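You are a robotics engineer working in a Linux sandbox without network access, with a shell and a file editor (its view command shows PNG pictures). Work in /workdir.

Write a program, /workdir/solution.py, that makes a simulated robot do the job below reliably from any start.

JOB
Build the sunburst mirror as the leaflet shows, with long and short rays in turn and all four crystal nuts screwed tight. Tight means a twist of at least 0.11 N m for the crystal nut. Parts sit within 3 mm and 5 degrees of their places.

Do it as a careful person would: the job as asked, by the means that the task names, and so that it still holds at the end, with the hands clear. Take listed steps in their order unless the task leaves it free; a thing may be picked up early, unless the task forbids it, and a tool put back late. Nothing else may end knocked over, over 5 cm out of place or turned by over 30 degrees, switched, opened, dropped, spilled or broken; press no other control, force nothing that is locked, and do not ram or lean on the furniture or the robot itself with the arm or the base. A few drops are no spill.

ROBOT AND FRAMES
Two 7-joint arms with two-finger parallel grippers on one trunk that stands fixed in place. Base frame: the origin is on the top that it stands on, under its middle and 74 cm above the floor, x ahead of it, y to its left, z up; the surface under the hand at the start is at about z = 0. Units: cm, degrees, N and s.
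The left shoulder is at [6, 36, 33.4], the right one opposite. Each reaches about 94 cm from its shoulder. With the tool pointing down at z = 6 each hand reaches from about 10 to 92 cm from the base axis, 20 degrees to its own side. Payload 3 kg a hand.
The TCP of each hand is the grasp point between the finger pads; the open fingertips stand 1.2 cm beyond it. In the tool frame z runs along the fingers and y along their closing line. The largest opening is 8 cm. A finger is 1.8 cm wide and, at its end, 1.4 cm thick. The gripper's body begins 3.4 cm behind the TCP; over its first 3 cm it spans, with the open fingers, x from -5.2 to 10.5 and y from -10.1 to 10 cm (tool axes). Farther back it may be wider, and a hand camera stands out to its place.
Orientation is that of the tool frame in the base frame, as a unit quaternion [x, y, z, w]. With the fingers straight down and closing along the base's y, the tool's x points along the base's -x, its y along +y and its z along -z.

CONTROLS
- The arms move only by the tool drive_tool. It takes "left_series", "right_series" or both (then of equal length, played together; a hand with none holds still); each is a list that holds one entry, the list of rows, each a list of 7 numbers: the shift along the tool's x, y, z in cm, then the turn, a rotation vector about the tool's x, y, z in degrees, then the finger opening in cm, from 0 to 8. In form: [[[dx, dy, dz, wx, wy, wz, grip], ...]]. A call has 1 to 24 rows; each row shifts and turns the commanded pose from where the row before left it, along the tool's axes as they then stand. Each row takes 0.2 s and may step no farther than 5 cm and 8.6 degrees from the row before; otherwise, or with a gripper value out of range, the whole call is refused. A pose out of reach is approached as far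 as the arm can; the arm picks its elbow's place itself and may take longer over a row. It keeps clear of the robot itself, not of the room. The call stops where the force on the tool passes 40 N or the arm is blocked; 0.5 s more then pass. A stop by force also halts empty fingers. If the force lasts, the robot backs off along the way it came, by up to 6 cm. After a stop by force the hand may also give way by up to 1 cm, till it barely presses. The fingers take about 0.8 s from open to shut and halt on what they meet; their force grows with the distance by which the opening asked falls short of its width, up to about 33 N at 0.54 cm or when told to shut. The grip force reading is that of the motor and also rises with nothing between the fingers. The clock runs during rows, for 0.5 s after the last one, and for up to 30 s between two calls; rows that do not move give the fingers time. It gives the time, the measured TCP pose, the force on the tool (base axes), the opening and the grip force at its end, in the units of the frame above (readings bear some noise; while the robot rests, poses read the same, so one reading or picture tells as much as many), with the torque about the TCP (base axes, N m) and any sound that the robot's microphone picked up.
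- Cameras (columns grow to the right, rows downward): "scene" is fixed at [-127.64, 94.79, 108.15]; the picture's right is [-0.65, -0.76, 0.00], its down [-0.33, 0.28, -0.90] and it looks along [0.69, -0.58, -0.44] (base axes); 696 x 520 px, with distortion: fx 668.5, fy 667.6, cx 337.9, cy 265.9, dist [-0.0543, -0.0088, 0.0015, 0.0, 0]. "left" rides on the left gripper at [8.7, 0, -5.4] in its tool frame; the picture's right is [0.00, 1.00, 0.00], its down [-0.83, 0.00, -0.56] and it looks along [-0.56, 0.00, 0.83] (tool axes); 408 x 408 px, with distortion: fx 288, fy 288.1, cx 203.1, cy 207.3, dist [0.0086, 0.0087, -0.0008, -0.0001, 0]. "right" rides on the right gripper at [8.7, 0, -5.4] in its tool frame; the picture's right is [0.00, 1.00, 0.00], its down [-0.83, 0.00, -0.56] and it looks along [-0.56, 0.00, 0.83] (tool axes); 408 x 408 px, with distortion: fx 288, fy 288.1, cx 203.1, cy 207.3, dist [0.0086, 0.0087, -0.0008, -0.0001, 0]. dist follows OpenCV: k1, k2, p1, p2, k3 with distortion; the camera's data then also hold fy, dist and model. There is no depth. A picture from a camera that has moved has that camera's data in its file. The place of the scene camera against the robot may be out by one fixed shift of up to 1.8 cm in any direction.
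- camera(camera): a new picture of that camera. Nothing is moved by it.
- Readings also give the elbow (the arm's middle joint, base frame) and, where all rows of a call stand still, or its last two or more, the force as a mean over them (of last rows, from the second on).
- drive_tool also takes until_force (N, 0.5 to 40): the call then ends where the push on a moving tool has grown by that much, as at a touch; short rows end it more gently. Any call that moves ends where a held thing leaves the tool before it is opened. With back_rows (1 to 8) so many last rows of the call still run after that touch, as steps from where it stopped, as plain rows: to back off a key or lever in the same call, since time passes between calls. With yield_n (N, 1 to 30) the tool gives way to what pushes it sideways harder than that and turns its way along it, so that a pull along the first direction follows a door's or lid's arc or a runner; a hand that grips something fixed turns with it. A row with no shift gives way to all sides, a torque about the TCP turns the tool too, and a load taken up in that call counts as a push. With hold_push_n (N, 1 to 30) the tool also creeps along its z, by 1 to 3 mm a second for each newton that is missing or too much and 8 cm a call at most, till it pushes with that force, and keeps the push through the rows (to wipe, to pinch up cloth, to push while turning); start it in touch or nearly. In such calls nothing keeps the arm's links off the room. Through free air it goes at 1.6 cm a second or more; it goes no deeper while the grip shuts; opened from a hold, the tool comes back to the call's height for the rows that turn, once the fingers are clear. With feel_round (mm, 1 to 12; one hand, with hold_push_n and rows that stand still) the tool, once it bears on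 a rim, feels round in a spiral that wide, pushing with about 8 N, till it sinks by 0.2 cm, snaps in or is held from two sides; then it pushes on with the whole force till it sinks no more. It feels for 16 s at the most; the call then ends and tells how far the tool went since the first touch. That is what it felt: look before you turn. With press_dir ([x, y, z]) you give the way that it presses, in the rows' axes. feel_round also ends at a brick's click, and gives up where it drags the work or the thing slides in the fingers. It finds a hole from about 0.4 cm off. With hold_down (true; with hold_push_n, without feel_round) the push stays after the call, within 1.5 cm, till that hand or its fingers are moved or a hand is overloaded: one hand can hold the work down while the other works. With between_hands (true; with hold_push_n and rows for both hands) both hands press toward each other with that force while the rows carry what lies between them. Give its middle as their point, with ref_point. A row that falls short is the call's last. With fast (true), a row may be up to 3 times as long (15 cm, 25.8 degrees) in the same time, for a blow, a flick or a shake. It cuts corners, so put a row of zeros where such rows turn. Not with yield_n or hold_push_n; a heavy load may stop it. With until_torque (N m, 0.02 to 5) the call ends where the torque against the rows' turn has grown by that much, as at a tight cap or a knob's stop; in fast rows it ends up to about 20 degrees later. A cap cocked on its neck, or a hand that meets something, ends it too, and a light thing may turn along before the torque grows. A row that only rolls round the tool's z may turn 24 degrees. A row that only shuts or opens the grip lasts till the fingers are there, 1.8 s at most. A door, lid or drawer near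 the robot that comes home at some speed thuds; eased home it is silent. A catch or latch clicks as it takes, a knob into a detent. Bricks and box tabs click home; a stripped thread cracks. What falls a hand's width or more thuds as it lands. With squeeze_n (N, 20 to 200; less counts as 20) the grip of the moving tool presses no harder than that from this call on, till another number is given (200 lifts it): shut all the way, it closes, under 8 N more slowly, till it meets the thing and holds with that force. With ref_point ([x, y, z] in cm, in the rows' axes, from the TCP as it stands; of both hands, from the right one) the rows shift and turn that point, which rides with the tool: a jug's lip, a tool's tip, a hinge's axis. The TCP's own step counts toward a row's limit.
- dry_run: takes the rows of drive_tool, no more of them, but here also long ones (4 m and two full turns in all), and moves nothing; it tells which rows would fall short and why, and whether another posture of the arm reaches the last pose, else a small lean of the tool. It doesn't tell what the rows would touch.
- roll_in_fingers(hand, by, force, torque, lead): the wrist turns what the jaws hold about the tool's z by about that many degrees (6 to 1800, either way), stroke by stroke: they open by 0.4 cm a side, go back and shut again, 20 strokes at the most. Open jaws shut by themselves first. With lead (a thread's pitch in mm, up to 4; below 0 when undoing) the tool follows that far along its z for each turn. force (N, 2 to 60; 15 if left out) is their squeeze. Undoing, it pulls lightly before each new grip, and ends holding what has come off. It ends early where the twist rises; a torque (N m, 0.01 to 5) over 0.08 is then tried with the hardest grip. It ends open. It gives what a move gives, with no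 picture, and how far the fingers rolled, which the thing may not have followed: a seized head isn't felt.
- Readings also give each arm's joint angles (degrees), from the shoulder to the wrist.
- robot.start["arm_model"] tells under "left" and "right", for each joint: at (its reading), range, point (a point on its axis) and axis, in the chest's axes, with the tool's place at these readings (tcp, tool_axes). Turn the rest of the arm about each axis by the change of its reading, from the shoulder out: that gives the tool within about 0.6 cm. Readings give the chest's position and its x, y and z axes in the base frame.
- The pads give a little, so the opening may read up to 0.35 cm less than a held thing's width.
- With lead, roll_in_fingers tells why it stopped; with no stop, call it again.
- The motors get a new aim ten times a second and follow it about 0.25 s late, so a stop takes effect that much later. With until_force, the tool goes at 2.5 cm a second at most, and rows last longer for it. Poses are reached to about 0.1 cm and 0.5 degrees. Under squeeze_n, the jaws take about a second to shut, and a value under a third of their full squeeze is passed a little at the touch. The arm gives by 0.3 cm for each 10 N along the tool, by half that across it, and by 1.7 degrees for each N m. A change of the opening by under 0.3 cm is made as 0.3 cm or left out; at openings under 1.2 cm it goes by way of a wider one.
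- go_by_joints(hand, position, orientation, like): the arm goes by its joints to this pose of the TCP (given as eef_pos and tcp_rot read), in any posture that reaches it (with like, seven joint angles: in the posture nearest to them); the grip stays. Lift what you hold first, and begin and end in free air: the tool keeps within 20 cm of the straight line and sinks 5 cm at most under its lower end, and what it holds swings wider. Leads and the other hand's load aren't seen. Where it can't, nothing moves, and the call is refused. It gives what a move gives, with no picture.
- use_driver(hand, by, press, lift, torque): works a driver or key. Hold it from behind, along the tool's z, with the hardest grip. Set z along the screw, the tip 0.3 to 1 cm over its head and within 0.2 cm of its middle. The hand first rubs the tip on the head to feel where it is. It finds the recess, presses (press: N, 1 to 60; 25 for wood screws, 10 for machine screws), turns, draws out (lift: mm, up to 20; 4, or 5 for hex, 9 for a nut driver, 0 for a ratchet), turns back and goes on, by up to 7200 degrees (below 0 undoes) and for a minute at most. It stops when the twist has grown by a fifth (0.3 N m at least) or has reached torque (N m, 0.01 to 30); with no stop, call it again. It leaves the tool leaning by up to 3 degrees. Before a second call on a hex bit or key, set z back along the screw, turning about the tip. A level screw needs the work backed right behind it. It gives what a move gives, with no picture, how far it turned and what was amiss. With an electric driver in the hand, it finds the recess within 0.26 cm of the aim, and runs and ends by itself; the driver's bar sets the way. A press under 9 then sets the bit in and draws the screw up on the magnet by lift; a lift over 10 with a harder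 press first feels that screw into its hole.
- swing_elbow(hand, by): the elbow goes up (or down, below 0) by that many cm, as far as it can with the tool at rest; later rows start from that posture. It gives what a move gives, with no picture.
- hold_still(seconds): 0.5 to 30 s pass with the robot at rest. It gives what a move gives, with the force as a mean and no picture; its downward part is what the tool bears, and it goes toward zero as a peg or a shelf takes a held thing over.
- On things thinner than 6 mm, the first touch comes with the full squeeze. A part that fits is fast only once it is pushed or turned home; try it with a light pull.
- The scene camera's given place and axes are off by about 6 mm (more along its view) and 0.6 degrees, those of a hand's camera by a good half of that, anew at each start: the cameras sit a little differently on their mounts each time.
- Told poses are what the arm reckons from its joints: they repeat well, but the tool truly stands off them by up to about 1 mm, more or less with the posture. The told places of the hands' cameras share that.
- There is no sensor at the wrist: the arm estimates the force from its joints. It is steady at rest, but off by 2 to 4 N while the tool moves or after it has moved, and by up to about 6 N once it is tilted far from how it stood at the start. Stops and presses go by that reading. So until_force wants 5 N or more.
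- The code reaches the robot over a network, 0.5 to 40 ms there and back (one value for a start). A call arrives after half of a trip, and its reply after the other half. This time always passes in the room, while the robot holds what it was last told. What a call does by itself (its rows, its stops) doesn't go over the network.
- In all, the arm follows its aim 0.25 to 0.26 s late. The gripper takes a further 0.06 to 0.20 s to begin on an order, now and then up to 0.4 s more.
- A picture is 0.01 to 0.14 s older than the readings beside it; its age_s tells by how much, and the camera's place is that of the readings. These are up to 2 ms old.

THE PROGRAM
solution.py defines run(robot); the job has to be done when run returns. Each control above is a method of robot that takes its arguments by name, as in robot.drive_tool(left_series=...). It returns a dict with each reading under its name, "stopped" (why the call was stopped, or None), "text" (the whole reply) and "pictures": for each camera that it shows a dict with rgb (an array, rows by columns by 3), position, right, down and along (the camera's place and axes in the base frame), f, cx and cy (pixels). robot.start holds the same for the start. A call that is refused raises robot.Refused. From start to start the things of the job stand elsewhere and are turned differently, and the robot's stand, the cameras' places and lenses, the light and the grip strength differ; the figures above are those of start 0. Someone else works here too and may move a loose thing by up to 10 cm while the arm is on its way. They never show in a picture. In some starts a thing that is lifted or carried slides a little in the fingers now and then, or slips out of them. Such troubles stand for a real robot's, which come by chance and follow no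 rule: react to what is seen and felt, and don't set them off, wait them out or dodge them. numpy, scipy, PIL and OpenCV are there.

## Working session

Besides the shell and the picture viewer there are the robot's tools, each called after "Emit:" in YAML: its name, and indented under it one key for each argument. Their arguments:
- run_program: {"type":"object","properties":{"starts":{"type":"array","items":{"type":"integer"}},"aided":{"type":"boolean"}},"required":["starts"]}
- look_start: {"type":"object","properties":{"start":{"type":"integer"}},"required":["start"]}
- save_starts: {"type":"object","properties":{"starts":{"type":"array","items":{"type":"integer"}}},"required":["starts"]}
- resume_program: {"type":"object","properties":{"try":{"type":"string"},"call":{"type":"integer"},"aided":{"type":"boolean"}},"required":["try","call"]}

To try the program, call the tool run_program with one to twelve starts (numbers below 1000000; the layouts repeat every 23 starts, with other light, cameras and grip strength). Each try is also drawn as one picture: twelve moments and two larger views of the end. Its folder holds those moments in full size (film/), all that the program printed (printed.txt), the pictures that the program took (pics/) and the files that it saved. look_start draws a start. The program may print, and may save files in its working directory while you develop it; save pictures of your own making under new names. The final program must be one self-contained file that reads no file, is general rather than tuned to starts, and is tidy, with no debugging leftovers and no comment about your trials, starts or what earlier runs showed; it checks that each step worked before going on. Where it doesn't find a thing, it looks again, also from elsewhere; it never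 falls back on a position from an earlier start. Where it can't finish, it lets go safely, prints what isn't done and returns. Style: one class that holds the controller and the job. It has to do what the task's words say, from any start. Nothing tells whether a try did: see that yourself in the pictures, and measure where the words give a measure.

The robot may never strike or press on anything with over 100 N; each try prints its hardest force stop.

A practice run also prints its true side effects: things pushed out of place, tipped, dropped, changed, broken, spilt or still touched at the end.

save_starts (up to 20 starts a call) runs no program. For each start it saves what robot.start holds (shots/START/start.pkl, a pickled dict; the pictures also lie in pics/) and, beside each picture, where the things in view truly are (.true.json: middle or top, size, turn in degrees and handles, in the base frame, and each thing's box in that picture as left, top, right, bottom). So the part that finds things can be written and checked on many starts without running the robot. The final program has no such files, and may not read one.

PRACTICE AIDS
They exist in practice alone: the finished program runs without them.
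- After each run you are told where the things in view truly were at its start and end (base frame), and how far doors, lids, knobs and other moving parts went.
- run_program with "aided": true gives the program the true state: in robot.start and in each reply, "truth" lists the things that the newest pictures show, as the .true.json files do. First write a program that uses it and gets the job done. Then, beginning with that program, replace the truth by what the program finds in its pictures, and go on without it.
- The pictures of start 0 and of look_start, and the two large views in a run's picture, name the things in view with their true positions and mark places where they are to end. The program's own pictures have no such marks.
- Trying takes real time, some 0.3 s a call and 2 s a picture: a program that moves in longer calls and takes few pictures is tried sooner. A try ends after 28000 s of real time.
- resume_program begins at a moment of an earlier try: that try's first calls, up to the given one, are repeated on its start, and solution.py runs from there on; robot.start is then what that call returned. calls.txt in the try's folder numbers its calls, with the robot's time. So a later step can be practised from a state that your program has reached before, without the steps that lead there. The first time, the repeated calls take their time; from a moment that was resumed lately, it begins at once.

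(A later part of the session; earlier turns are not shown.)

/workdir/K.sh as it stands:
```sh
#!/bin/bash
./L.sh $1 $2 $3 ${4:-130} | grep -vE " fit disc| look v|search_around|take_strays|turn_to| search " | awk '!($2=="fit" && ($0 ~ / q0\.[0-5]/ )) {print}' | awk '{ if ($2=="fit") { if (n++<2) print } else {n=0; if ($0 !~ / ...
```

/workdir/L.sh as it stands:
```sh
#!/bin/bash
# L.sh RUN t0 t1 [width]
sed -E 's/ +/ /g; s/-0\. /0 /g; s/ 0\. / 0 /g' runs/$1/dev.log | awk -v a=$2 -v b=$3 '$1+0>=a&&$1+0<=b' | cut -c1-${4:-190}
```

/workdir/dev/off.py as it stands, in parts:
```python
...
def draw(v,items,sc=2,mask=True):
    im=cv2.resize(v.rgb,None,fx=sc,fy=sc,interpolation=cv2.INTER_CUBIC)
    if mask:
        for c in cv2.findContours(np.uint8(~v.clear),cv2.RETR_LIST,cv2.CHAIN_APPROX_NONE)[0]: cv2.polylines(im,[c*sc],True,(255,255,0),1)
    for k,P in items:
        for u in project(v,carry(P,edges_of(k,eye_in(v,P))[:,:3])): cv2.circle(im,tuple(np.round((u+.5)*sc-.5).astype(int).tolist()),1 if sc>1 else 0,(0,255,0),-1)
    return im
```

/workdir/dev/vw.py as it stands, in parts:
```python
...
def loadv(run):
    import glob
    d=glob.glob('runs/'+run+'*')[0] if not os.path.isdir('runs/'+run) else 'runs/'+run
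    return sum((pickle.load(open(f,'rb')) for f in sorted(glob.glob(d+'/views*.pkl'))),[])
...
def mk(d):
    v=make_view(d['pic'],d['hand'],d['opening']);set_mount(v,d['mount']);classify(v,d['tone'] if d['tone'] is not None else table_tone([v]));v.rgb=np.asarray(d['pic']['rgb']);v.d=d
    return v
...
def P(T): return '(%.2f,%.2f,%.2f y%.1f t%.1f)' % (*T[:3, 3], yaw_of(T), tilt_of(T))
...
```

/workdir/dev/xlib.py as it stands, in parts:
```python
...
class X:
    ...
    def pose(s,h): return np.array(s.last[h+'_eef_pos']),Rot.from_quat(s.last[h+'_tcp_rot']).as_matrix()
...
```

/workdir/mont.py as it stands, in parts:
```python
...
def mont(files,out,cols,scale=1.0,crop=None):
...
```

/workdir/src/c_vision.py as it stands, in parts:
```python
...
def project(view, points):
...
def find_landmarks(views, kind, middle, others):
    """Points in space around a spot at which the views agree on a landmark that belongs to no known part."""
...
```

View /workdir/v/a.png

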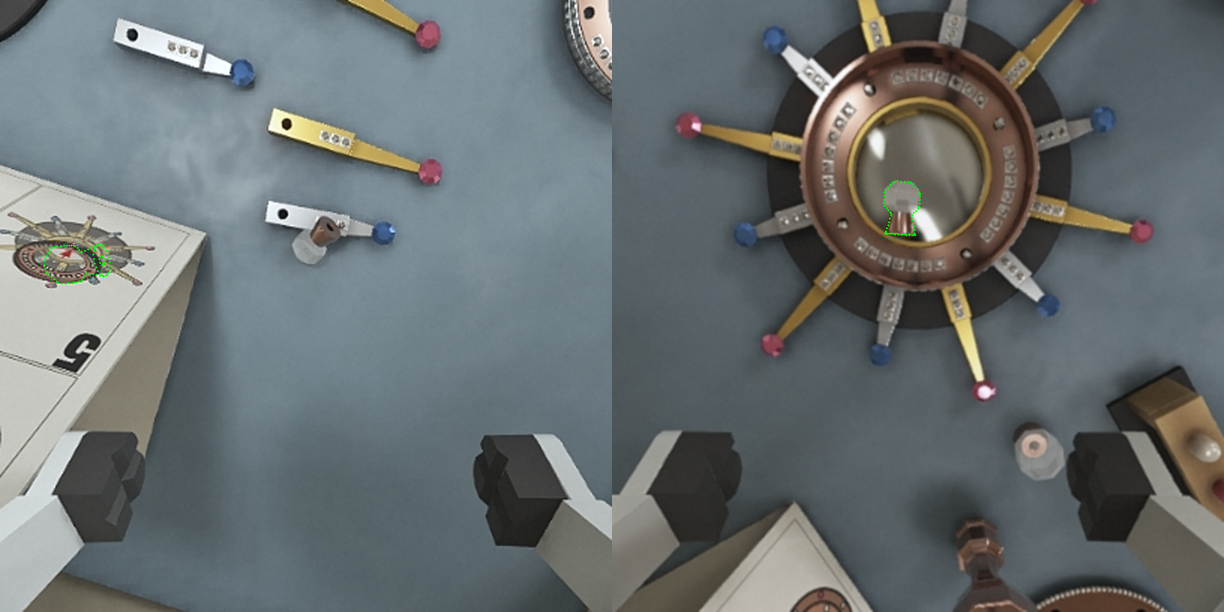

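Emit:
run_program:
  starts: [212,213,214,215,216,217,218,219,220,221,222,223]

```text
start 212: the program ran to its end; ended at 1780 s after 791 calls; force stops 0; side effects: none; picture: runs/036_start212/film.png
truly, at the start (base frame, cm): backing disc middle [30.1, -30.3, 1.7], turned -84.0 degrees; long gold ray middle [10.5, -17.4, 0.6], turned 75.0 degrees; short silver ray middle [22.1, -10.1, 0.6], turned 65.0 degrees; long gold ray middle [28.8, -8.0, 0.6], turned 87.0 degrees; short silver ray middle [35.8, -8.1, 0.6], turned 96.0 degrees; long gold ray middle [47.1, -11.9, 0.6], turned 67.0 degrees; short silver ray middle [41.5, -5.7, 0.6], turned 91.0 degrees; long gold ray middle [15.4, -55.9, 0.6], turned -59.0 degrees; short silver ray middle [22.4, -60.5, 0.6], turned -99.0 degrees; long gold ray middle [26.5, -51.9, 0.6], turned -90.0 degrees; short silver ray middle [31.2, -54.2, 0.6], turned -97.0 degrees; long gold ray middle [37.3, -57.8, 0.6], turned -91.0 degrees; short silver ray middle [43.2, -50.4, 0.6], turned -93.0 degrees; gold-rimmed mirror middle [36.5, -72.4, 0.8], turned -98.0 degrees; copper bezel middle [23.5, 9.0, 0.8], turned -97.0 degrees; crystal nut middle [6.8, -65.1, 1.6], turned -128.0 degrees
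truly, at the end (base frame, cm): backing disc middle [45.4, -6.0, 1.7], turned -46.0 degrees; long gold ray middle [38.2, -13.0, 1.2], turned -136.0 degrees; short silver ray middle [51.3, -12.1, 1.2], turned -45.0 degrees; long gold ray middle [52.6, 0.9, 1.2], turned 44.0 degrees; short silver ray middle [47.8, 2.2, 1.2], turned 74.0 degrees; long gold ray middle [55.0, -8.8, 1.2], turned -16.0 degrees; short silver ray middle [53.6, -3.9, 1.2], turned 14.0 degrees; long gold ray middle [35.7, -3.2, 1.2], turned 164.0 degrees; short silver ray middle [37.0, -8.1, 1.2], turned -166.0 degrees; long gold ray middle [42.9, 3.7, 1.2], turned 104.0 degrees; short silver ray middle [39.4, 0.1, 1.2], turned 134.0 degrees; long gold ray middle [47.8, -15.7, 1.2], turned -76.0 degrees; short silver ray middle [43.0, -14.2, 1.2], turned -107.0 degrees; gold-rimmed mirror middle [45.5, -6.1, 2.6], turned -28.0 degrees; copper bezel middle [45.5, -6.0, 2.9], turned -137.0 degrees; crystal nut middle [42.4, -10.9, 4.1], turned 69.0 degrees
t 1779.9 fitted 18 cpu 60

start 213: the program ran to its end; ended at 1891 s after 863 calls; force stops 0; side effects: none; picture: runs/036_start213/film.png
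truly, at the start (base frame, cm): backing disc middle [25.2, -33.5, 1.7], turned -76.0 degrees; long gold ray middle [15.5, -9.1, 0.6], turned 127.0 degrees; short silver ray middle [23.1, -12.2, 0.6], turned 86.0 degrees; long gold ray middle [27.7, -11.6, 0.6], turned 88.0 degrees; short silver ray middle [32.0, -10.6, 0.6], turned 93.0 degrees; long gold ray middle [37.0, -11.1, 0.6], turned 97.0 degrees; short silver ray middle [42.3, -4.7, 0.6], turned 103.0 degrees; long gold ray middle [7.8, -54.3, 0.6], turned -71.0 degrees; short silver ray middle [27.6, -57.1, 0.6], turned -71.0 degrees; long gold ray middle [16.2, -57.7, 0.6], turned -80.0 degrees; short silver ray middle [32.2, -56.9, 0.6], turned -90.0 degrees; long gold ray middle [35.9, -54.7, 0.6], turned -84.0 degrees; short silver ray middle [40.1, -52.7, 0.6], turned -98.0 degrees; gold-rimmed mirror middle [35.4, -74.4, 0.8], turned -97.0 degrees; copper bezel middle [41.8, 10.9, 0.8], turned -96.0 degrees; crystal nut middle [8.4, -70.4, 1.6], turned -63.0 degrees
truly, at the end (base frame, cm): backing disc middle [24.9, 9.6, 1.7], turned -12.0 degrees; long gold ray middle [34.5, 12.7, 1.2], turned 18.0 degrees; short silver ray middle [16.6, 11.3, 1.2], turned 168.0 degrees; long gold ray middle [17.5, 16.3, 1.2], turned 138.0 degrees; short silver ray middle [22.4, 17.7, 1.2], turned 107.0 degrees; long gold ray middle [27.0, 19.4, 1.2], turned 78.0 degrees; short silver ray middle [30.6, 15.9, 1.2], turned 48.0 degrees; long gold ray middle [23.0, -0.3, 1.2], turned -101.0 degrees; short silver ray middle [27.6, 1.4, 1.2], turned -72.0 degrees; long gold ray middle [32.4, 2.9, 1.2], turned -42.0 degrees; short silver ray middle [33.3, 7.9, 1.2], turned -12.0 degrees; long gold ray middle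 [15.4, 6.5, 1.2], turned -162.0 degrees; short silver ray middle [19.2, 3.2, 1.2], turned -132.0 degrees; gold-rimmed mirror middle [25.0, 9.6, 2.6], turned 6.0 degrees; copper bezel middle [25.0, 9.5, 2.9], turned -12.0 degrees; crystal nut middle [19.2, 9.3, 4.1], turned 132.0 degrees
t 1891.3 fitted 18 cpu 61

start 214: the program ran to its end; ended at 1875 s after 906 calls; force stops 0; side effects: none; picture: runs/036_start214/film.png
truly, at the start (base frame, cm): backing disc middle [30.7, -29.1, 1.7], turned -108.0 degrees; long gold ray middle [7.9, -15.4, 0.6], turned 74.0 degrees; short silver ray middle [16.4, -9.5, 0.6], turned 67.0 degrees; long gold ray middle [28.3, -8.4, 0.6], turned 93.0 degrees; short silver ray middle [33.9, -10.2, 0.6], turned 95.0 degrees; long gold ray middle [37.8, -7.6, 0.6], turned 90.0 degrees; short silver ray middle [41.3, -9.5, 0.6], turned 88.0 degrees; long gold ray middle [16.5, -59.9, 0.6], turned -82.0 degrees; short silver ray middle [21.8, -56.7, 0.6], turned -85.0 degrees; long gold ray middle [27.7, -55.9, 0.6], turned -94.0 degrees; short silver ray middle [31.5, -53.6, 0.6], turned -92.0 degrees; long gold ray middle [37.3, -56.9, 0.6], turned -82.0 degrees; short silver ray middle [46.3, -58.6, 0.6], turned -93.0 degrees; gold-rimmed mirror middle [43.1, -74.4, 0.8], turned -116.0 degrees; copper bezel middle [35.8, 9.3, 0.8], turned -114.0 degrees; crystal nut middle [7.3, -60.4, 1.6], turned -108.0 degrees
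truly, at the end (base frame, cm): backing disc middle [35.0, 1.7, 1.7], turned -114.0 degrees; long gold ray middle [36.0, -8.4, 1.2], turned -84.0 degrees; short silver ray middle [43.5, 2.5, 1.2], turned 5.0 degrees; long gold ray middle [34.1, 11.6, 1.2], turned 95.0 degrees; short silver ray middle [38.5, 9.5, 1.2], turned 66.0 degrees; long gold ray middle [43.1, 7.6, 1.2], turned 36.0 degrees; short silver ray middle [29.9, 8.5, 1.2], turned 126.0 degrees; long gold ray middle [25.8, 5.8, 1.2], turned 156.0 degrees; short silver ray middle [31.5, -6.1, 1.2], turned -114.0 degrees; long gold ray middle [26.9, -4.3, 1.2], turned -143.0 degrees; short silver ray middle [40.1, -5.3, 1.2], turned -54.0 degrees; long gold ray middle [44.2, -2.4, 1.2], turned -24.0 degrees; short silver ray middle [26.3, 0.8, 1.2], turned -174.0 degrees; gold-rimmed mirror middle [35.0, 1.6, 2.6], turned -22.0 degrees; copper bezel middle [35.0, 1.7, 2.9], turned -114.0 degrees; crystal nut middle [34.1, -4.0, 4.1], turned 157.0 degrees
t 1875.3 fitted 18 cpu 62

start 215: the program ran to its end; ended at 1795 s after 817 calls; force stops 0; side effects: none; picture: runs/036_start215/film.png
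truly, at the start (base frame, cm): backing disc middle [30.5, -28.9, 1.7], turned -108.0 degrees; long gold ray middle [6.3, -14.9, 0.6], turned 85.0 degrees; short silver ray middle [15.3, -8.5, 0.6], turned 100.0 degrees; long gold ray middle [26.4, -6.0, 0.6], turned 92.0 degrees; short silver ray middle [32.1, -7.5, 0.6], turned 86.0 degrees; long gold ray middle [36.2, -6.1, 0.6], turned 92.0 degrees; short silver ray middle [43.7, -7.5, 0.6], turned 68.0 degrees; long gold ray middle [15.3, -57.6, 0.6], turned -120.0 degrees; short silver ray middle [23.1, -58.9, 0.6], turned -76.0 degrees; long gold ray middle [28.2, -57.9, 0.6], turned -81.0 degrees; short silver ray middle [32.2, -56.9, 0.6], turned -90.0 degrees; long gold ray middle [35.3, -57.8, 0.6], turned -89.0 degrees; short silver ray middle [42.9, -47.6, 0.6], turned -119.0 degrees; gold-rimmed mirror middle [41.4, -74.7, 0.8], turned -119.0 degrees; copper bezel middle [32.4, 11.5, 0.8], turned -73.0 degrees; crystal nut middle [9.9, -66.4, 1.6], turned -113.0 degrees
truly, at the end (base frame, cm): backing disc middle [26.0, 0.6, 1.7], turned -95.0 degrees; long gold ray middle [16.8, -3.6, 1.2], turned -155.0 degrees; short silver ray middle [22.4, 8.3, 1.2], turned 115.0 degrees; long gold ray middle [35.1, 4.8, 1.2], turned 25.0 degrees; short silver ray middle [30.8, 7.7, 1.2], turned 55.0 degrees; long gold ray middle [26.8, 10.6, 1.2], turned 85.0 degrees; short silver ray middle [21.1, -6.4, 1.2], turned -125.0 degrees; long gold ray middle [17.8, 6.4, 1.2], turned 145.0 degrees; short silver ray middle [29.6, -7.2, 1.2], turned -65.0 degrees; long gold ray middle [34.2, -5.2, 1.2], turned -35.0 degrees; short silver ray middle [17.4, 1.4, 1.2], turned 175.0 degrees; long gold ray middle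 [25.0, -9.4, 1.2], turned -96.0 degrees; short silver ray middle [34.5, -0.1, 1.2], turned -5.0 degrees; gold-rimmed mirror middle [26.1, 0.6, 2.6], turned -7.0 degrees; copper bezel middle [26.1, 0.7, 2.9], turned 175.0 degrees; crystal nut middle [31.6, 1.6, 4.1], turned -117.0 degrees
t 1794.5 fitted 18 cpu 59

start 216: the program ran to its end; ended at 1878 s after 870 calls; force stops 0; side effects: none; picture: runs/036_start216/film.png
truly, at the start (base frame, cm): backing disc middle [25.0, -33.0, 1.7], turned -74.0 degrees; long gold ray middle [17.5, -11.2, 0.6], turned 76.0 degrees; short silver ray middle [23.2, -8.2, 0.6], turned 89.0 degrees; long gold ray middle [26.6, -11.9, 0.6], turned 88.0 degrees; short silver ray middle [30.3, -13.5, 0.6], turned 92.0 degrees; long gold ray middle [36.1, -4.2, 0.6], turned 97.0 degrees; short silver ray middle [41.0, -12.8, 0.6], turned 85.0 degrees; long gold ray middle [12.5, -56.5, 0.6], turned -53.0 degrees; short silver ray middle [21.2, -55.9, 0.6], turned -85.0 degrees; long gold ray middle [27.3, -60.9, 0.6], turned -90.0 degrees; short silver ray middle [30.9, -52.0, 0.6], turned -92.0 degrees; long gold ray middle [36.6, -53.9, 0.6], turned -100.0 degrees; short silver ray middle [41.8, -55.4, 0.6], turned -94.0 degrees; gold-rimmed mirror middle [38.2, -74.1, 0.8], turned -89.0 degrees; copper bezel middle [19.4, 10.8, 0.8], turned -81.0 degrees; crystal nut middle [16.1, -71.7, 1.6], turned -111.0 degrees
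truly, at the end (base frame, cm): backing disc middle [26.6, 3.8, 1.7], turned -16.0 degrees; long gold ray middle [19.7, 11.1, 1.2], turned 134.0 degrees; short silver ray middle [24.6, 12.2, 1.2], turned 104.0 degrees; long gold ray middle [36.4, 6.3, 1.2], turned 14.0 degrees; short silver ray middle [32.8, 9.8, 1.2], turned 45.0 degrees; long gold ray middle [29.4, 13.5, 1.2], turned 74.0 degrees; short silver ray middle [20.5, -2.1, 1.2], turned -136.0 degrees; long gold ray middle [23.8, -5.8, 1.2], turned -106.0 degrees; short silver ray middle [18.4, 6.2, 1.2], turned 164.0 degrees; long gold ray middle [16.9, 1.4, 1.2], turned -166.0 degrees; short silver ray middle [28.7, -4.4, 1.2], turned -76.0 degrees; long gold ray middle [33.6, -3.4, 1.2], turned -46.0 degrees; short silver ray middle [34.8, 1.5, 1.2], turned -16.0 degrees; gold-rimmed mirror middle [26.6, 3.9, 2.6], turned 13.0 degrees; copper bezel middle [26.6, 3.8, 2.9], turned 164.0 degrees; crystal nut middle [20.9, 3.9, 4.1], turned 35.0 degrees
t 1877.8 fitted 18 cpu 69

start 217: the program ran to its end; ended at 1811 s after 862 calls; force stops 0; side effects: none; picture: runs/036_start217/film.png
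truly, at the start (base frame, cm): backing disc middle [29.6, -43.0, 1.7], turned -68.0 degrees; long gold ray middle [18.6, -14.6, 0.6], turned 93.0 degrees; short silver ray middle [13.0, -19.8, 0.6], turned 63.0 degrees; long gold ray middle [28.1, -17.6, 0.6], turned 99.0 degrees; short silver ray middle [32.8, -17.5, 0.6], turned 87.0 degrees; long gold ray middle [37.4, -20.7, 0.6], turned 90.0 degrees; short silver ray middle [42.6, -23.7, 0.6], turned 81.0 degrees; long gold ray middle [8.8, -60.0, 0.6], turned -60.0 degrees; short silver ray middle [26.6, -63.2, 0.6], turned -112.0 degrees; long gold ray middle [16.3, -69.8, 0.6], turned -80.0 degrees; short silver ray middle [31.7, -65.8, 0.6], turned -94.0 degrees; long gold ray middle [36.6, -64.1, 0.6], turned -97.0 degrees; short silver ray middle [42.3, -66.5, 0.6], turned -76.0 degrees; gold-rimmed mirror middle [40.0, -85.7, 0.8], turned -95.0 degrees; copper bezel middle [35.5, 1.4, 0.8], turned -113.0 degrees; crystal nut middle [10.8, -70.4, 1.6], turned -75.0 degrees
truly, at the end (base frame, cm): backing disc middle [38.9, -9.7, 1.7], turned -28.0 degrees; long gold ray middle [28.8, -10.0, 1.2], turned -178.0 degrees; short silver ray middle [31.3, -5.7, 1.2], turned 153.0 degrees; long gold ray middle [33.6, -1.1, 1.2], turned 122.0 degrees; short silver ray middle [46.1, -5.1, 1.2], turned 32.0 degrees; long gold ray middle [43.6, -0.8, 1.2], turned 62.0 degrees; short silver ray middle [38.6, -1.1, 1.2], turned 92.0 degrees; long gold ray middle [34.2, -18.6, 1.2], turned -118.0 degrees; short silver ray middle [39.2, -18.2, 1.2], turned -87.0 degrees; long gold ray middle [48.9, -9.3, 1.2], turned 2.0 degrees; short silver ray middle [46.4, -13.6, 1.2], turned -27.0 degrees; long gold ray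 middle [44.2, -18.2, 1.2], turned -58.0 degrees; short silver ray middle [31.6, -14.2, 1.2], turned -148.0 degrees; gold-rimmed mirror middle [38.9, -9.6, 2.6], turned -9.0 degrees; copper bezel middle [38.9, -9.6, 2.9], turned -119.0 degrees; crystal nut middle [33.3, -8.4, 4.1], turned 109.0 degrees
t 1810.8 fitted 18 cpu 61

start 218: the program ran to its end; ended at 2140 s after 1015 calls; force stops 0; side effects: none; picture: runs/036_start218/film.png
truly, at the start (base frame, cm): backing disc middle [27.7, -45.3, 1.7], turned -112.0 degrees; long gold ray middle [11.0, -19.3, 0.6], turned 118.0 degrees; short silver ray middle [21.8, -17.9, 0.6], turned 89.0 degrees; long gold ray middle [28.6, -21.4, 0.6], turned 92.0 degrees; short silver ray middle [32.7, -19.1, 0.6], turned 95.0 degrees; long gold ray middle [36.9, -21.3, 0.6], turned 85.0 degrees; short silver ray middle [41.2, -21.1, 0.6], turned 88.0 degrees; long gold ray middle [9.0, -64.6, 0.6], turned -70.0 degrees; short silver ray middle [16.8, -65.5, 0.6], turned -75.0 degrees; long gold ray middle [26.8, -68.1, 0.6], turned -87.0 degrees; short silver ray middle [36.0, -66.0, 0.6], turned -105.0 degrees; long gold ray middle [44.9, -69.3, 0.6], turned -96.0 degrees; short silver ray middle [40.4, -65.7, 0.6], turned -87.0 degrees; gold-rimmed mirror middle [48.2, -83.6, 0.8], turned -103.0 degrees; copper bezel middle [28.6, 0.0, 0.8], turned -51.0 degrees; crystal nut middle [29.6, -80.3, 1.6], turned -58.0 degrees
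truly, at the end (base frame, cm): backing disc middle [22.3, 4.9, 1.7], turned -121.0 degrees; long gold ray middle [17.1, -3.8, 1.2], turned -121.0 degrees; short silver ray middle [22.5, 13.5, 1.2], turned 89.0 degrees; long gold ray middle [27.2, -3.8, 1.2], turned -59.0 degrees; short silver ray middle [29.7, 9.0, 1.2], turned 29.0 degrees; long gold ray middle [27.5, 13.5, 1.2], turned 59.0 degrees; short silver ray middle [22.1, -3.7, 1.2], turned -91.0 degrees; long gold ray middle [12.2, 5.2, 1.2], turned 179.0 degrees; short silver ray middle [14.9, 9.3, 1.2], turned 150.0 degrees; long gold ray middle [32.3, 4.7, 1.2], turned -2.0 degrees; short silver ray middle [14.7, 0.8, 1.2], turned -151.0 degrees; long gold ray middle [17.5, 13.7, 1.2], turned 119.0 degrees; short silver ray middle [29.5, 0.5, 1.2], turned -32.0 degrees; gold-rimmed mirror middle [22.2, 4.8, 2.6], turned 13.0 degrees; copper bezel middle [22.2, 5.0, 2.9], turned -32.0 degrees; crystal nut middle [20.7, -0.6, 4.1], turned 130.0 degrees
t 2139.5 fitted 18 cpu 91

start 219: the program ran to its end; ended at 2054 s after 999 calls; force stops 0; side effects: none; picture: runs/036_start219/film.png
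truly, at the start (base frame, cm): backing disc middle [30.9, -42.7, 1.7], turned -77.0 degrees; long gold ray middle [27.7, -21.2, 0.6], turned 98.0 degrees; short silver ray middle [32.0, -16.2, 0.6], turned 96.0 degrees; long gold ray middle [35.6, -17.5, 0.6], turned 90.0 degrees; short silver ray middle [41.4, -21.6, 0.6], turned 77.0 degrees; long gold ray middle [10.0, -62.7, 0.6], turned -62.0 degrees; short silver ray middle [21.3, -63.3, 0.6], turned -88.0 degrees; long gold ray middle [17.2, -69.7, 0.6], turned -85.0 degrees; short silver ray middle [30.1, -68.3, 0.6], turned -95.0 degrees; long gold ray middle [36.0, -62.8, 0.6], turned -90.0 degrees; short silver ray middle [40.7, -69.8, 0.6], turned -96.0 degrees; gold-rimmed mirror middle [43.7, -83.2, 0.8], turned -91.0 degrees; copper bezel middle [24.9, 2.3, 0.8], turned -109.0 degrees; crystal nut middle [8.3, -80.2, 1.6], turned -61.0 degrees; crystal nut middle [30.4, -81.7, 1.6], turned -122.0 degrees; crystal nut middle [30.5, -76.1, 1.6], turned -59.0 degrees
truly, at the end (base frame, cm): backing disc middle [43.5, -3.7, 1.7], turned -31.0 degrees; long gold ray middle [38.3, -12.3, 1.2], turned -121.0 degrees; short silver ray middle [36.0, -7.8, 1.2], turned -151.0 degrees; long gold ray middle [53.6, -3.9, 1.2], turned -1.0 degrees; short silver ray middle [51.0, 0.4, 1.2], turned 29.0 degrees; long gold ray middle [48.4, -12.4, 1.2], turned -61.0 degrees; short silver ray middle [43.7, 4.9, 1.2], turned 89.0 degrees; long gold ray middle [33.5, -3.5, 1.2], turned 179.0 degrees; short silver ray middle [36.2, 0.7, 1.2], turned 149.0 degrees; long gold ray middle [38.6, 5.2, 1.2], turned 119.0 degrees; short silver ray middle [50.8, -8.1, 1.2], turned -31.0 degrees; long gold ray middle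 [48.7, 4.9, 1.2], turned 59.0 degrees; short silver ray middle [43.3, -12.3, 1.2], turned -92.0 degrees; gold-rimmed mirror middle [43.5, -3.6, 2.6], turned -6.0 degrees; copper bezel middle [43.5, -3.8, 2.9], turned -122.0 degrees; crystal nut middle [45.1, 1.8, 4.1], turned -27.0 degrees
t 2054.3 fitted 18 cpu 81

start 220: the program ran to its end; ended at 1830 s after 890 calls; force stops 0; side effects: none; picture: runs/036_start220/film.png
truly, at the start (base frame, cm): backing disc middle [30.9, -32.1, 1.7], turned -102.0 degrees; long gold ray middle [18.1, -6.8, 0.6], turned 71.0 degrees; short silver ray middle [11.5, -20.3, 0.6], turned 57.0 degrees; long gold ray middle [26.8, -7.2, 0.6], turned 94.0 degrees; short silver ray middle [32.2, -14.1, 0.6], turned 69.0 degrees; long gold ray middle [47.4, -11.8, 0.6], turned 98.0 degrees; short silver ray middle [38.1, -11.5, 0.6], turned 76.0 degrees; long gold ray middle [9.9, -56.2, 0.6], turned -69.0 degrees; short silver ray middle [22.7, -57.5, 0.6], turned -90.0 degrees; long gold ray middle [17.2, -54.3, 0.6], turned -108.0 degrees; short silver ray middle [32.5, -54.1, 0.6], turned -94.0 degrees; long gold ray middle [36.7, -57.6, 0.6], turned -92.0 degrees; short silver ray middle [41.9, -51.0, 0.6], turned -97.0 degrees; gold-rimmed mirror middle [35.3, -72.6, 0.8], turned -74.0 degrees; copper bezel middle [37.9, 11.9, 0.8], turned -125.0 degrees; crystal nut middle [27.1, -60.7, 1.6], turned -79.0 degrees
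truly, at the end (base frame, cm): backing disc middle [38.9, -4.0, 1.7], turned -122.0 degrees; long gold ray middle [39.3, 6.1, 1.2], turned 88.0 degrees; short silver ray middle [30.4, -3.5, 1.2], turned 176.0 degrees; long gold ray middle [47.9, 0.5, 1.2], turned 25.0 degrees; short silver ray middle [47.5, -4.4, 1.2], turned -5.0 degrees; long gold ray middle [47.4, -9.2, 1.2], turned -31.0 degrees; short silver ray middle [43.5, 3.3, 1.2], turned 58.0 degrees; long gold ray middle [30.0, -8.6, 1.2], turned -152.0 degrees; short silver ray middle [34.9, 3.7, 1.2], turned 117.0 degrees; long gold ray middle [30.3, 1.3, 1.2], turned 149.0 degrees; short silver ray middle [42.9, -11.5, 1.2], turned -62.0 degrees; long gold ray middle [38.5, -14.0, 1.2], turned -92.0 degrees; short silver ray middle [34.4, -11.2, 1.2], turned -122.0 degrees; gold-rimmed mirror middle [38.9, -4.0, 2.6], turned 11.0 degrees; copper bezel middle [38.9, -4.0, 2.9], turned -122.0 degrees; crystal nut middle [40.6, 1.5, 4.1], turned -28.0 degrees
t 1830.0 fitted 18 cpu 79

start 221: the program ran to its end; ended at 562 s after 443 calls; force stops 0; side effects: none; picture: runs/036_start221/film.png
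truly, at the start (base frame, cm): backing disc middle [28.0, -36.4, 1.7], turned -123.0 degrees; long gold ray middle [8.9, -10.6, 0.6], turned 88.0 degrees; short silver ray middle [25.3, -6.2, 0.6], turned 79.0 degrees; long gold ray middle [15.5, -8.6, 0.6], turned 120.0 degrees; long gold ray middle [49.3, -13.2, 0.6], turned 116.0 degrees; short silver ray middle [38.6, -11.5, 0.6], turned 89.0 degrees; long gold ray middle [15.1, -61.2, 0.6], turned -71.0 degrees; short silver ray middle [21.8, -58.4, 0.6], turned -76.0 degrees; long gold ray middle [27.7, -58.0, 0.6], turned -89.0 degrees; short silver ray middle [32.7, -57.4, 0.6], turned -88.0 degrees; long gold ray middle [36.8, -60.7, 0.6], turned -95.0 degrees; short silver ray middle [42.8, -61.5, 0.6], turned -103.0 degrees; gold-rimmed mirror middle [37.7, -77.8, 0.8], turned -120.0 degrees; copper bezel middle [28.3, 13.7, 0.8], turned -60.0 degrees; crystal nut middle [13.2, -71.9, 1.6], turned -106.0 degrees; crystal nut middle [20.3, -72.0, 1.6], turned -108.0 degrees
truly, at the end (base frame, cm): backing disc middle [50.8, -0.8, 1.7], turned -138.0 degrees; long gold ray middle [8.9, -10.6, 0.6], turned 88.0 degrees; short silver ray middle [15.4, 2.3, 0.6], turned 75.0 degrees; long gold ray middle [15.5, -8.6, 0.6], turned 120.0 degrees; short silver ray middle [14.2, 3.3, 0.6], turned 75.0 degrees; long gold ray middle [27.6, -2.8, 0.6], turned 81.0 degrees; short silver ray middle [17.3, 2.6, 0.6], turned 76.0 degrees; long gold ray middle [15.1, -61.2, 0.6], turned -71.0 degrees; short silver ray middle [21.8, -58.4, 0.6], turned -76.0 degrees; long gold ray middle [27.7, -58.0, 0.6], turned -89.0 degrees; short silver ray middle [32.7, -57.4, 0.6], turned -88.0 degrees; long gold ray middle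 [36.8, -60.7, 0.6], turned -95.0 degrees; short silver ray middle [42.8, -61.5, 0.6], turned -103.0 degrees; gold-rimmed mirror middle [37.7, -77.8, 0.8], turned -120.0 degrees; copper bezel middle [28.3, 13.7, 0.8], turned -60.0 degrees; crystal nut middle [13.2, -71.9, 1.6], turned -106.0 degrees
RuntimeError: a short ray was not found
t 561.9 fitted 0 cpu 97

start 222: the program ran to its end; ended at 1679 s after 1155 calls; force stops 0; side effects: none; picture: runs/036_start222/film.png
truly, at the start (base frame, cm): backing disc middle [25.6, -33.6, 1.7], turned -109.0 degrees; long gold ray middle [9.2, -10.8, 0.6], turned 84.0 degrees; short silver ray middle [31.6, -12.8, 0.6], turned 89.0 degrees; long gold ray middle [36.2, -8.4, 0.6], turned 90.0 degrees; short silver ray middle [40.1, -4.3, 0.6], turned 95.0 degrees; long gold ray middle [6.6, -52.1, 0.6], turned -69.0 degrees; short silver ray middle [16.5, -59.8, 0.6], turned -83.0 degrees; long gold ray middle [28.0, -56.4, 0.6], turned -101.0 degrees; short silver ray middle [33.7, -53.3, 0.6], turned -92.0 degrees; long gold ray middle [37.4, -58.8, 0.6], turned -87.0 degrees; short silver ray middle [41.5, -44.8, 0.6], turned -93.0 degrees; gold-rimmed mirror middle [40.9, -74.6, 0.8], turned -95.0 degrees; copper bezel middle [25.0, 11.8, 0.8], turned -80.0 degrees; crystal nut middle [6.1, -67.1, 1.6], turned -56.0 degrees; crystal nut middle [23.8, -66.0, 1.6], turned -81.0 degrees; crystal nut middle [24.9, -70.5, 1.6], turned -108.0 degrees
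truly, at the end (base frame, cm): backing disc middle [23.2, 10.5, 1.7], turned -100.0 degrees; long gold ray middle [13.7, 7.1, 1.2], turned -161.0 degrees; short silver ray middle [28.8, 17.0, 1.2], turned 50.0 degrees; long gold ray middle [32.6, 13.9, 1.2], turned 20.0 degrees; short silver ray middle [31.6, 8.9, 1.2], turned -11.0 degrees; long gold ray middle [25.0, 20.3, 1.2], turned 80.0 degrees; short silver ray middle [20.4, 18.5, 1.2], turned 109.0 degrees; long gold ray middle [21.4, 0.6, 1.2], turned -100.0 degrees; short silver ray middle [14.8, 12.0, 1.2], turned 170.0 degrees; long gold ray middle [15.6, 16.9, 1.2], turned 140.0 degrees; short silver ray middle [26.0, 2.4, 1.2], turned -71.0 degrees; long gold ray middle [30.8, 4.0, 1.2], turned -40.0 degrees; short silver ray middle [17.6, 4.0, 1.2], turned -131.0 degrees; gold-rimmed mirror middle [23.2, 10.5, 2.7], turned 12.0 degrees; copper bezel middle [23.2, 10.4, 3.0], turned -100.0 degrees; crystal nut middle [6.1, -67.1, 1.6], turned -56.0 degrees
RuntimeError: a nut was not found
t 1678.9 fitted 15 cpu 195

start 223: the program ran to its end; ended at 1822 s after 880 calls; force stops 0; side effects: none; picture: runs/036_start223/film.png
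truly, at the start (base frame, cm): backing disc middle [31.3, 19.6, 1.7], turned -78.0 degrees; short silver ray middle [20.2, 48.7, 0.6], turned 112.0 degrees; long gold ray middle [28.0, 47.3, 0.6], turned 83.0 degrees; short silver ray middle [35.1, 38.5, 0.6], turned 94.0 degrees; long gold ray middle [36.5, 50.7, 0.6], turned 94.0 degrees; short silver ray middle [41.7, 50.9, 0.6], turned 102.0 degrees; long gold ray middle [18.6, -0.2, 0.6], turned -85.0 degrees; short silver ray middle [23.8, -2.4, 0.6], turned -89.0 degrees; long gold ray middle [27.4, -3.7, 0.6], turned -86.0 degrees; short silver ray middle [31.4, -6.0, 0.6], turned -86.0 degrees; long gold ray middle [37.5, -6.6, 0.6], turned -92.0 degrees; short silver ray middle [43.9, -5.8, 0.6], turned -88.0 degrees; gold-rimmed mirror middle [39.8, -20.9, 0.8], turned -94.0 degrees; copper bezel middle [20.9, 66.0, 0.8], turned -71.0 degrees; crystal nut middle [15.7, -9.8, 1.6], turned -89.0 degrees; crystal nut middle [11.8, -21.5, 1.6], turned -119.0 degrees
truly, at the end (base frame, cm): backing disc middle [27.8, 0.6, 1.7], turned -114.0 degrees; long gold ray middle [22.0, 8.8, 1.2], turned 125.0 degrees; short silver ray middle [27.0, 9.1, 1.2], turned 96.0 degrees; long gold ray middle [17.8, -0.3, 1.2], turned -175.0 degrees; short silver ray middle [20.0, 4.2, 1.2], turned 155.0 degrees; long gold ray middle [32.0, 9.7, 1.2], turned 65.0 degrees; short silver ray middle [34.7, 5.5, 1.2], turned 35.0 degrees; long gold ray middle [23.6, -8.5, 1.2], turned -115.0 degrees; short silver ray middle [20.8, -4.4, 1.2], turned -144.0 degrees; long gold ray middle [37.8, 1.6, 1.2], turned 5.0 degrees; short silver ray middle [35.5, -3.0, 1.2], turned -25.0 degrees; long gold ray middle [33.6, -7.6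, 1.2], turned -55.0 degrees; short silver ray middle [28.6, -7.9, 1.2], turned -85.0 degrees; gold-rimmed mirror middle [27.9, 0.6, 2.6], turned -125.0 degrees; copper bezel middle [27.8, 0.6, 2.9], turned 155.0 degrees; crystal nut middle [22.2, 1.5, 4.1], turned 70.0 degrees
t 1822.2 fitted 18 cpu 61
```

```bash
cd /workdir && export OMP_NUM_THREADS=1 OPENBLAS_NUM_THREADS=1; rm -rf /tmp/src_bak9; cp -r src /tmp/src_bak9; cat > /tmp/t.py <<'EOF'
__name__='x';exec(open('dev/vw.py').read())
V=loadv('027_start108');vs=[mk(V[i]) for i in (210,211,212)];e=V[210]
print([(p.kind,P(p.pose)) for p in e['loose'] if 'nut' in p.kind])
print(np.round(find_landmarks(vs,'nut',pose(42,49),e['loose'])[:10],1))
ims=[]
for v in vs:
    im=draw(v,[('lying nut',pose(43.5,49.5,1,180,-45)@pose(z=-1))],4,False);u=(project(v,np.array([43,49.5,1]))*4).astype(int);ims.append(im[u[1]-170:u[1]+170,u[0]-170:u[0]+170])
mont(ims,'v/a.png',3,1)
EOF
python /tmp/t.py
```

```text
[('nut', '(11.76,-21.48,0.00 y12.7 t0.0)'), ('nut', '(17.73,-20.52,0.00 y30.1 t0.0)')]
[[42.5 47.1  1.1]
 [42.1 50.4  1.8]
 [36.6 45.4  1.1]
 [36.5 49.2  1.4]
 [35.1 38.5  1.1]
 [43.8 50.   1.1]
 [42.1 48.8  2.5]
 [35.  42.5  1.1]
 [49.6 36.8  4.6]
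 [39.2 51.2  3.2]]
```

```bash
cd /workdir && ./K.sh 036_start221 150 470 150 | head -120
```

```text
 158.6 .106 drive 2 (23.82,3.19,21.93 y25.6 t24.9) w1.96 F [0.9, -0.4, 0.1] T -0.11 q [ 1 24 134 15 26] 
 161.4 .107 drive 11 (31.63,-32.12,9.29 y-33.0 t21.7) w1.96 F [-0.6, 0.2, 1.3] T -0.28 q [ -6 -4 169 21 18] 
 162.4 .109 drive 2 (30.43,-31.38,5.54 y-32.9 t21.8) w1.96 F [0.4, -0.9, 1.9] T -0.33 q [ 2 -2 169 30 12] 
 164.3 .110 drive 7 (29.76,-30.82,3.63 y-33.1 t22.3) w1.96 F [0.8, -0.7, 1.8] T -0.19 q [ 7 0 168 37 8] 
 165.7 .111 drive 2 (29.73,-30.84,3.62 y-33.1 t22.3) w0.45 F [1.0, -0.4, 1.7] T -0.24 q [ 7 0 168 37 7] 
 174.6 .112 drive 24 (40.60,-15.00,3.69 y-32.9 t22.3) w0.42 F [0.2, -3.0, 0.1] T -0.19 q [ 20 4 144 35 28] 
 182.8 .113 drive 24 (51.42,0.76,3.81 y-33.1 t21.9) w0.45 F [-0.2, -1.2, -0.2] T -0.08 q [ 38 3 110 27 46] 
 185.1 .114 drive 6 (53.72,4.06,3.82 y-33.1 t21.9) w0.45 F [0.3, -1.7, -4.0] T -0.1 q [ 42 3 101 25 50] 
 187.8 .115 drive 2 (53.69,4.06,3.57 y-33.1 t21.9) w2.02 F [0.3, -0.4, 1.7] T -0.06 q [ 43 3 101 25 50] 
 189.0 .116 drive 3 (55.60,2.89,9.36 y-33.1 t21.9) w2.02 F [1.1, -1.0, 0.8] T -0.21 q [ 37 2 100 24 51] 
 189.0 find_disc
 192.3 .117 drive 14 (55.84,1.65,21.97 y37.3 t24.8) w2.02 F [0.8, 0.1, -0.1] T -0.18 q [36 7 81 -4 2] 
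 193.8 calibrate_close
 206.1 add long ray
 206.1 pick short ray(14.44,-0.95,-0.02 y75.0 t1.7)
 207.9 .128 drive 2 (50.57,-0.81,7.03 y-171.7 t0.1) w2.38 F [-0.2, -0.3, 0.6] T -0.23 q [ 35 36 121 -36 -126] 
 209.1 .129 swing (50.57,-0.81,7.04 y-171.7 t0.3) w2.38 F [0.3, 0.5, 1.4] T -0.27 q [ 30 17 122 -16 -139] | right hand out of reach, approached as far
 213.1 .130 drive 17 (15.64,4.26,7.19 y74.6 t22.7) w2.38 F [2.3, -0.3, 1.1] T -0.16 q [ 18 3 137 -2 4] 
 213.1 recognise short ray(14.44,-0.95,-0.02 y75.0 t1.7)
 213.1 fit short ray q0.94 n69 d [ 0.11 0 0.03 0.11 -0.8 -0.6 ] (14.47,-0.84,0.01 y74.5 t1.4) 
 213.1 fit ray on its side q0.61 n44 d [ 0.08 -0.08 0.02 0.06 0.26 -0.81] (14.54,-0.89,0.00 y74.2 t1.8) 
 213.1 <recognise True cpu0
 213.1 close_on short ray(14.47,-0.84,0.01 y74.5 t1.4) (3.05,0.00,1.75 y0.0 t22.0)
 214.1 .132 drive 2 (15.57,3.36,4.95 y74.0 t22.4) w2.38 F [0.4, -0.5, 1.0] T -0.08 q [ 20 3 138 -2 4] 
 216.4 .133 drive 10 (15.32,2.47,2.64 y73.8 t22.1) w2.38 F [0.3, 0.5, 0.9] T 0.01 q [ 23 3 140 -3 5] stopped in row 9 (right hand): the force on the t
 217.3 .134 drive 2 (15.32,2.49,2.73 y73.8 t22.1) w2.38 F [0.3, -0.3, -0.2] T -0.03 q [ 23 3 140 -3 5] 
 218.6 .135 drive 2 (15.32,2.49,2.72 y73.8 t22.1) w0.00 F [0.3, -0.3, -0.2] T -0.03 q [ 23 3 140 -3 5] 
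 219.9 .136 drive 2 (15.32,2.49,2.72 y73.8 t22.1) w2.41 F [0.3, -0.3, -0.2] T -0.03 q [ 23 3 140 -3 5] 
 219.9 <close_on False cpu0
 221.1 .137 drive 3 (15.74,4.30,7.28 y73.8 t22.1) w2.41 F [-0.2, 0.0, 0.1] T 0.05 q [ 17 4 138 -2 4] 
 221.1 dismiss short ray(14.47,-0.84,0.01 y74.5 t1.4)
 222.6 .138 drive 5 (15.56,4.04,22.08 y76.4 t24.9) w2.41 F [1.2, 0.0, 0.1] T -0.12 q [ 0 6 133 0 0] 
 230.7 fit short ray q0.91 n207 d [-0.17 -0.07 0.1 -0.31 0.45 0.36] (14.47,-0.91,0.10 y74.4 t0.5) 
 230.7 fit ray on its side q0.87 n162 d [-0.17 -0.11 0.02 1.02 0.17 0.53] (14.50,-0.92,0.02 y74.5 t1.0) 
 230.7 <pick False cpu7
 230.7 add long ray
 230.7 pick short ray(13.25,0.17,-0.05 y75.2 t1.0)
 238.4 .147 drive 2 (8.57,5.06,22.01 y46.7 t24.9) w2.41 F [1.2, 0.2, -0.1] T -0.06 q [ -2 10 137 16 25] 
 239.9 .148 drive 5 (14.73,5.35,7.24 y75.4 t22.6) w2.41 F [0.4, -0.4, 0.3] T -0.23 q [ 19 5 136 0 2] 
 239.9 recognise short ray(13.25,0.17,-0.05 y75.2 t1.0)
 239.9 fit short ray q0.90 n69 d [ 0.01 -0.02 0.04 -0.09 1.52 -0.73] (13.28,0.18,-0.00 y74.5 t2.1) 
 239.9 fit ray on its side q0.61 n44 d [ 0.03 0.08 -0.05 -0.07 0.55 -0.61] (13.18,0.22,-0.09 y74.6 t1.3) 
 239.9 <recognise True cpu0
 239.9 close_on short ray(13.28,0.18,-0.00 y74.5 t2.1) (3.05,0.00,1.75 y0.0 t22.0)
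 240.9 .150 drive 2 (14.58,4.46,4.77 y74.8 t24.0) w2.41 F [0.7, 0.0, 0.1] T -0.16 q [ 22 5 136 0 2] 
 243.1 .151 drive 10 (14.28,3.54,2.62 y74.9 t24.0) w2.41 F [1.5, 0.5, 1.4] T -0.22 q [ 24 5 137 0 3] stopped in row 8 (right hand): the force on the t
 244.0 .152 drive 2 (14.30,3.56,2.74 y74.8 t24.0) w2.41 F [0.6, -0.4, -0.1] T -0.24 q [ 24 5 137 0 3] 
 245.1 .153 drive 2 (14.30,3.56,2.74 y74.8 t24.0) w0.00 F [0.5, -0.4, -0.2] T -0.23 q [ 24 5 137 0 3] 
 246.4 .154 drive 2 (14.30,3.56,2.74 y74.8 t24.0) w2.41 F [0.5, -0.3, -0.2] T -0.23 q [ 24 5 137 0 3] 
 246.4 <close_on False cpu0
 247.5 .155 drive 3 (14.81,5.45,7.08 y74.7 t24.0) w2.41 F [-0.3, 0.1, 0.2] T -0.14 q [ 20 6 134 0 3] 
 247.5 dismiss short ray(13.28,0.18,-0.00 y74.5 t2.1)
 249.1 .156 drive 5 (14.34,5.10,22.00 y78.6 t24.9) w2.41 F [0.5, 0.3, -0.5] T -0.24 q [ 2 8 132 0 0] 
 250.8 <pick False cpu1
 250.8 add long ray
 250.8 pick short ray(14.47,-0.91,0.10 y74.4 t0.6)
 252.9 .159 drive 2 (14.25,5.07,21.99 y78.6 t24.9) w2.38 F [-0.2, -0.3, -0.4] T -0.17 q [ 1 8 132 0 0] 
 254.4 .160 drive 5 (16.41,3.02,7.87 y74.1 t14.2) w2.38 F [0.3, -0.1, 1.2] T -0.16 q [ 12 8 146 9 -8] 
 254.4 recognise short ray(14.47,-0.91,0.10 y74.4 t0.6)
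 254.4 fit short ray q0.87 n75 d [ 0.01 0.03 -0.04 -0.15 0.84 0.12] (14.44,-0.89,0.05 y74.5 t1.4) 
 254.4 fit ray on its side q0.76 n54 d [ 0.15 -0.02 0.16 -1.66 -1.56 -0.1 ] (14.53,-0.77,0.26 y74.3 t2.3) 
 254.4 <recognise True cpu0
 254.4 close_on short ray(14.44,-0.89,0.05 y74.5 t1.4) (3.05,0.00,1.96 y0.0 t13.9)
 255.4 .162 drive 2 (15.79,2.78,5.26 y74.5 t14.9) w2.38 F [0.7, -0.5, 0.9] T -0.11 q [ 16 6 146 10 -8] 
 257.6 .163 drive 10 (15.45,2.34,2.77 y74.5 t14.8) w2.35 F [1.1, 0.1, 2.1] T 0.0 q [ 20 6 146 10 -8] stopped in row 9 (right hand): the force on the t
 258.6 .164 drive 2 (15.46,2.30,2.87 y74.5 t14.9) w2.38 F [0.3, 0.2, 0.9] T -0.01 q [ 20 6 146 10 -9] 
 259.9 .165 drive 2 (15.46,2.31,2.87 y74.3 t15.0) w0.00 F [1.1, 0.5, 0.8] T -0.04 q [ 20 6 146 9 -8] 
 261.2 .166 drive 2 (15.46,2.31,2.86 y74.3 t15.0) w2.41 F [1.1, 0.5, 0.8] T -0.04 q [ 20 6 146 9 -8] 
 261.2 <close_on False cpu0
 262.3 .167 drive 3 (16.23,3.18,7.76 y74.4 t14.4) w2.41 F [0.0, -0.4, 0.4] T -0.18 q [ 12 6 146 9 -8] 
 262.3 dismiss short ray(14.44,-0.89,0.05 y74.5 t1.4)
 263.9 .168 drive 5 (15.63,3.95,22.06 y76.2 t25.0) w2.41 F [-0.1, 0.4, -0.5] T -0.18 q [ 0 8 133 0 0] 
 272.3 fit short ray q0.93 n207 d [-0.1 0.02 0.05 -0.16 0.35 -1.6 ] (14.48,-0.90,0.05 y74.4 t0.4) 
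 272.3 fit ray on its side q0.90 n152 d [-0.15 -0.05 -0.03 -0.48 1.14 -1.7 ] (14.54,-0.96,-0.03 y74.3 t1.2) 
 272.3 <pick False cpu7
 272.3 add long ray
 272.3 pick short ray(14.46,-0.92,0.18 y74.4 t1.9)
 280.2 .177 drive 2 (8.56,5.03,22.01 y46.5 t25.2) w2.41 F [0.8, 0.1, 0.1] T -0.08 q [ -2 12 137 15 25] 
 281.9 .178 drive 6 (15.62,3.43,7.54 y74.5 t13.8) w2.41 F [0.8, 0.0, 1.0] T -0.09 q [ 13 5 145 0 2] 
 281.9 recognise short ray(14.46,-0.92,0.18 y74.4 t1.9)
 281.9 fit short ray q0.85 n75 d [ 0.01 0.05 -0.09 0.05 -0.62 -0.41] (14.41,-0.90,0.09 y74.0 t1.3) 
 281.9 fit ray on its side q0.65 n54 d [ 0.13 -0.04 -0.02 -0.08 -1.18 0.21] (14.53,-0.80,0.15 y74.6 t0.7) 
 281.9 <recognise True cpu0
 281.9 close_on short ray(14.41,-0.90,0.09 y74.0 t1.3) (3.05,0.00,1.66 y0.0 t12.0)
 282.9 .180 drive 2 (15.54,2.74,4.94 y73.7 t13.3) w2.41 F [0.6, -0.2, 0.4] T -0.03 q [ 16 5 146 -2 3] 
 285.1 .181 drive 10 (15.29,2.25,2.51 y74.2 t13.2) w2.41 F [0.6, 0.9, 1.2] T -0.14 q [ 20 5 146 -3 4] stopped in row 8 (right hand): the force on the 
 286.0 .182 drive 2 (15.29,2.24,2.59 y74.2 t13.2) w2.41 F [0.8, -0.2, 0.1] T -0.12 q [ 20 5 146 -2 4] 
 287.4 .183 drive 2 (15.29,2.24,2.59 y74.2 t13.2) w0.00 F [0.7, -0.3, 0.1] T -0.11 q [ 20 5 146 -2 4] 
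 288.7 .184 drive 2 (15.29,2.24,2.59 y74.2 t13.2) w2.41 F [0.7, -0.2, 0.1] T -0.11 q [ 20 5 146 -2 4] 
 288.7 <close_on False cpu0
 289.8 .185 drive 3 (15.73,3.36,7.53 y74.2 t13.2) w2.41 F [0.3, -0.2, 0.6] T -0.07 q [ 13 6 146 -1 3] 
 289.8 dismiss short ray(14.41,-0.90,0.09 y74.0 t1.3)
 291.3 .186 drive 5 (15.52,4.07,22.03 y76.3 t25.0) w2.41 F [0.1, 0.5, -0.8] T 0.1 q [ 0 8 133 0 0] 
 299.7 fit short ray q0.90 n207 d [-0.08 -0.03 0.08 -0.13 0.38 0.35] (14.45,-0.89,0.08 y74.4 t0.4) 
 299.7 fit ray on its side q0.87 n152 d [-0.11 -0.12 -0.01 -0.81 1.11 0.44] (14.53,-0.94,-0.01 y74.4 t1.4) 
 299.7 <pick False cpu7
 299.7 add long ray
 299.7 pick short ray(14.45,-0.89,0.07 y74.3 t0.4)
 307.5 .195 drive 2 (8.54,5.04,22.03 y46.4 t24.8) w2.35 F [1.0, -0.2, 0.8] T -0.2 q [ -2 13 137 15 26] 
 309.3 .196 drive 6 (16.56,1.70,7.89 y74.5 t13.3) w2.35 F [0.9, 0.0, 2.0] T -0.33 q [ 8 8 154 36 -34] 
 309.3 recognise short ray(14.45,-0.89,0.07 y74.3 t0.4)
 309.3 fit short ray q0.93 n75 d [ 0.02 0 -0.02 -0.2 0.34 0.06] (14.45,-0.86,0.06 y74.4 t0.7) 
 309.3 fit ray on its side q0.89 n54 d [ 0.08 0.08 -0.2 1.24 2.28 0.17] (14.39,-0.79,-0.13 y74.5 t2.9) 
 309.3 <recognise True cpu0
 309.3 close_on short ray(14.45,-0.86,0.06 y74.4 t0.7) (3.05,0.00,2.05 y0.0 t13.0)
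 310.3 .198 drive 2 (15.96,1.91,5.39 y74.4 t12.6) w2.35 F [0.1, -0.3, 1.0] T -0.08 q [ 14 9 153 38 -35] 
 312.5 .199 drive 10 (15.39,2.11,2.89 y74.4 t12.5) w2.35 F [0.9, 0.7, 1.1] T -0.12 q [ 19 12 152 41 -38] stopped in row 8 (right hand): the force on t
 313.4 .200 drive 2 (15.47,2.02,2.97 y74.4 t12.6) w2.35 F [1.3, -0.1, 0.6] T -0.1 q [ 19 12 152 41 -38] 
 314.7 .201 drive 2 (15.47,2.02,2.97 y74.4 t12.6) w0.00 F [1.3, -0.1, 0.5] T -0.1 q [ 19 12 152 41 -38] 
 315.9 .202 drive 2 (15.47,2.02,2.96 y74.4 t12.6) w2.41 F [1.3, -0.1, 0.6] T -0.1 q [ 19 12 152 41 -38] 
 315.9 <close_on False cpu0
 317.0 .203 drive 3 (16.59,1.80,7.96 y74.4 t12.6) w2.41 F [1.0, 0.0, 1.2] T -0.23 q [ 8 8 154 33 -31] 
 317.0 dismiss short ray(14.45,-0.86,0.06 y74.4 t0.7)
 318.5 .204 drive 5 (15.59,3.92,21.98 y76.2 t24.5) w2.41 F [0.7, 0.3, 0.1] T -0.22 q [ 0 6 134 0 0] 
 326.5 fit short ray q0.92 n207 d [-0.12 -0.08 0.07 -0.22 0.33 -1.53] (14.47,-0.89,0.07 y74.5 t0.4) 
 326.5 fit ray on its side q0.75 n162 d [-0.14 -0.01 0.28 0.55 -0.51 -1.44] (14.40,-0.89,0.28 y74.6 t0.7) 
 326.5 <pick False cpu7
 326.5 add long ray
 326.5 pick short ray(14.45,-0.89,0.20 y74.4 t1.8)
 334.4 .213 drive 2 (8.62,5.14,21.91 y46.1 t25.3) w2.44 F [0.4, -0.4, 0.5] T -0.08 q [ -2 11 137 15 26] 
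```

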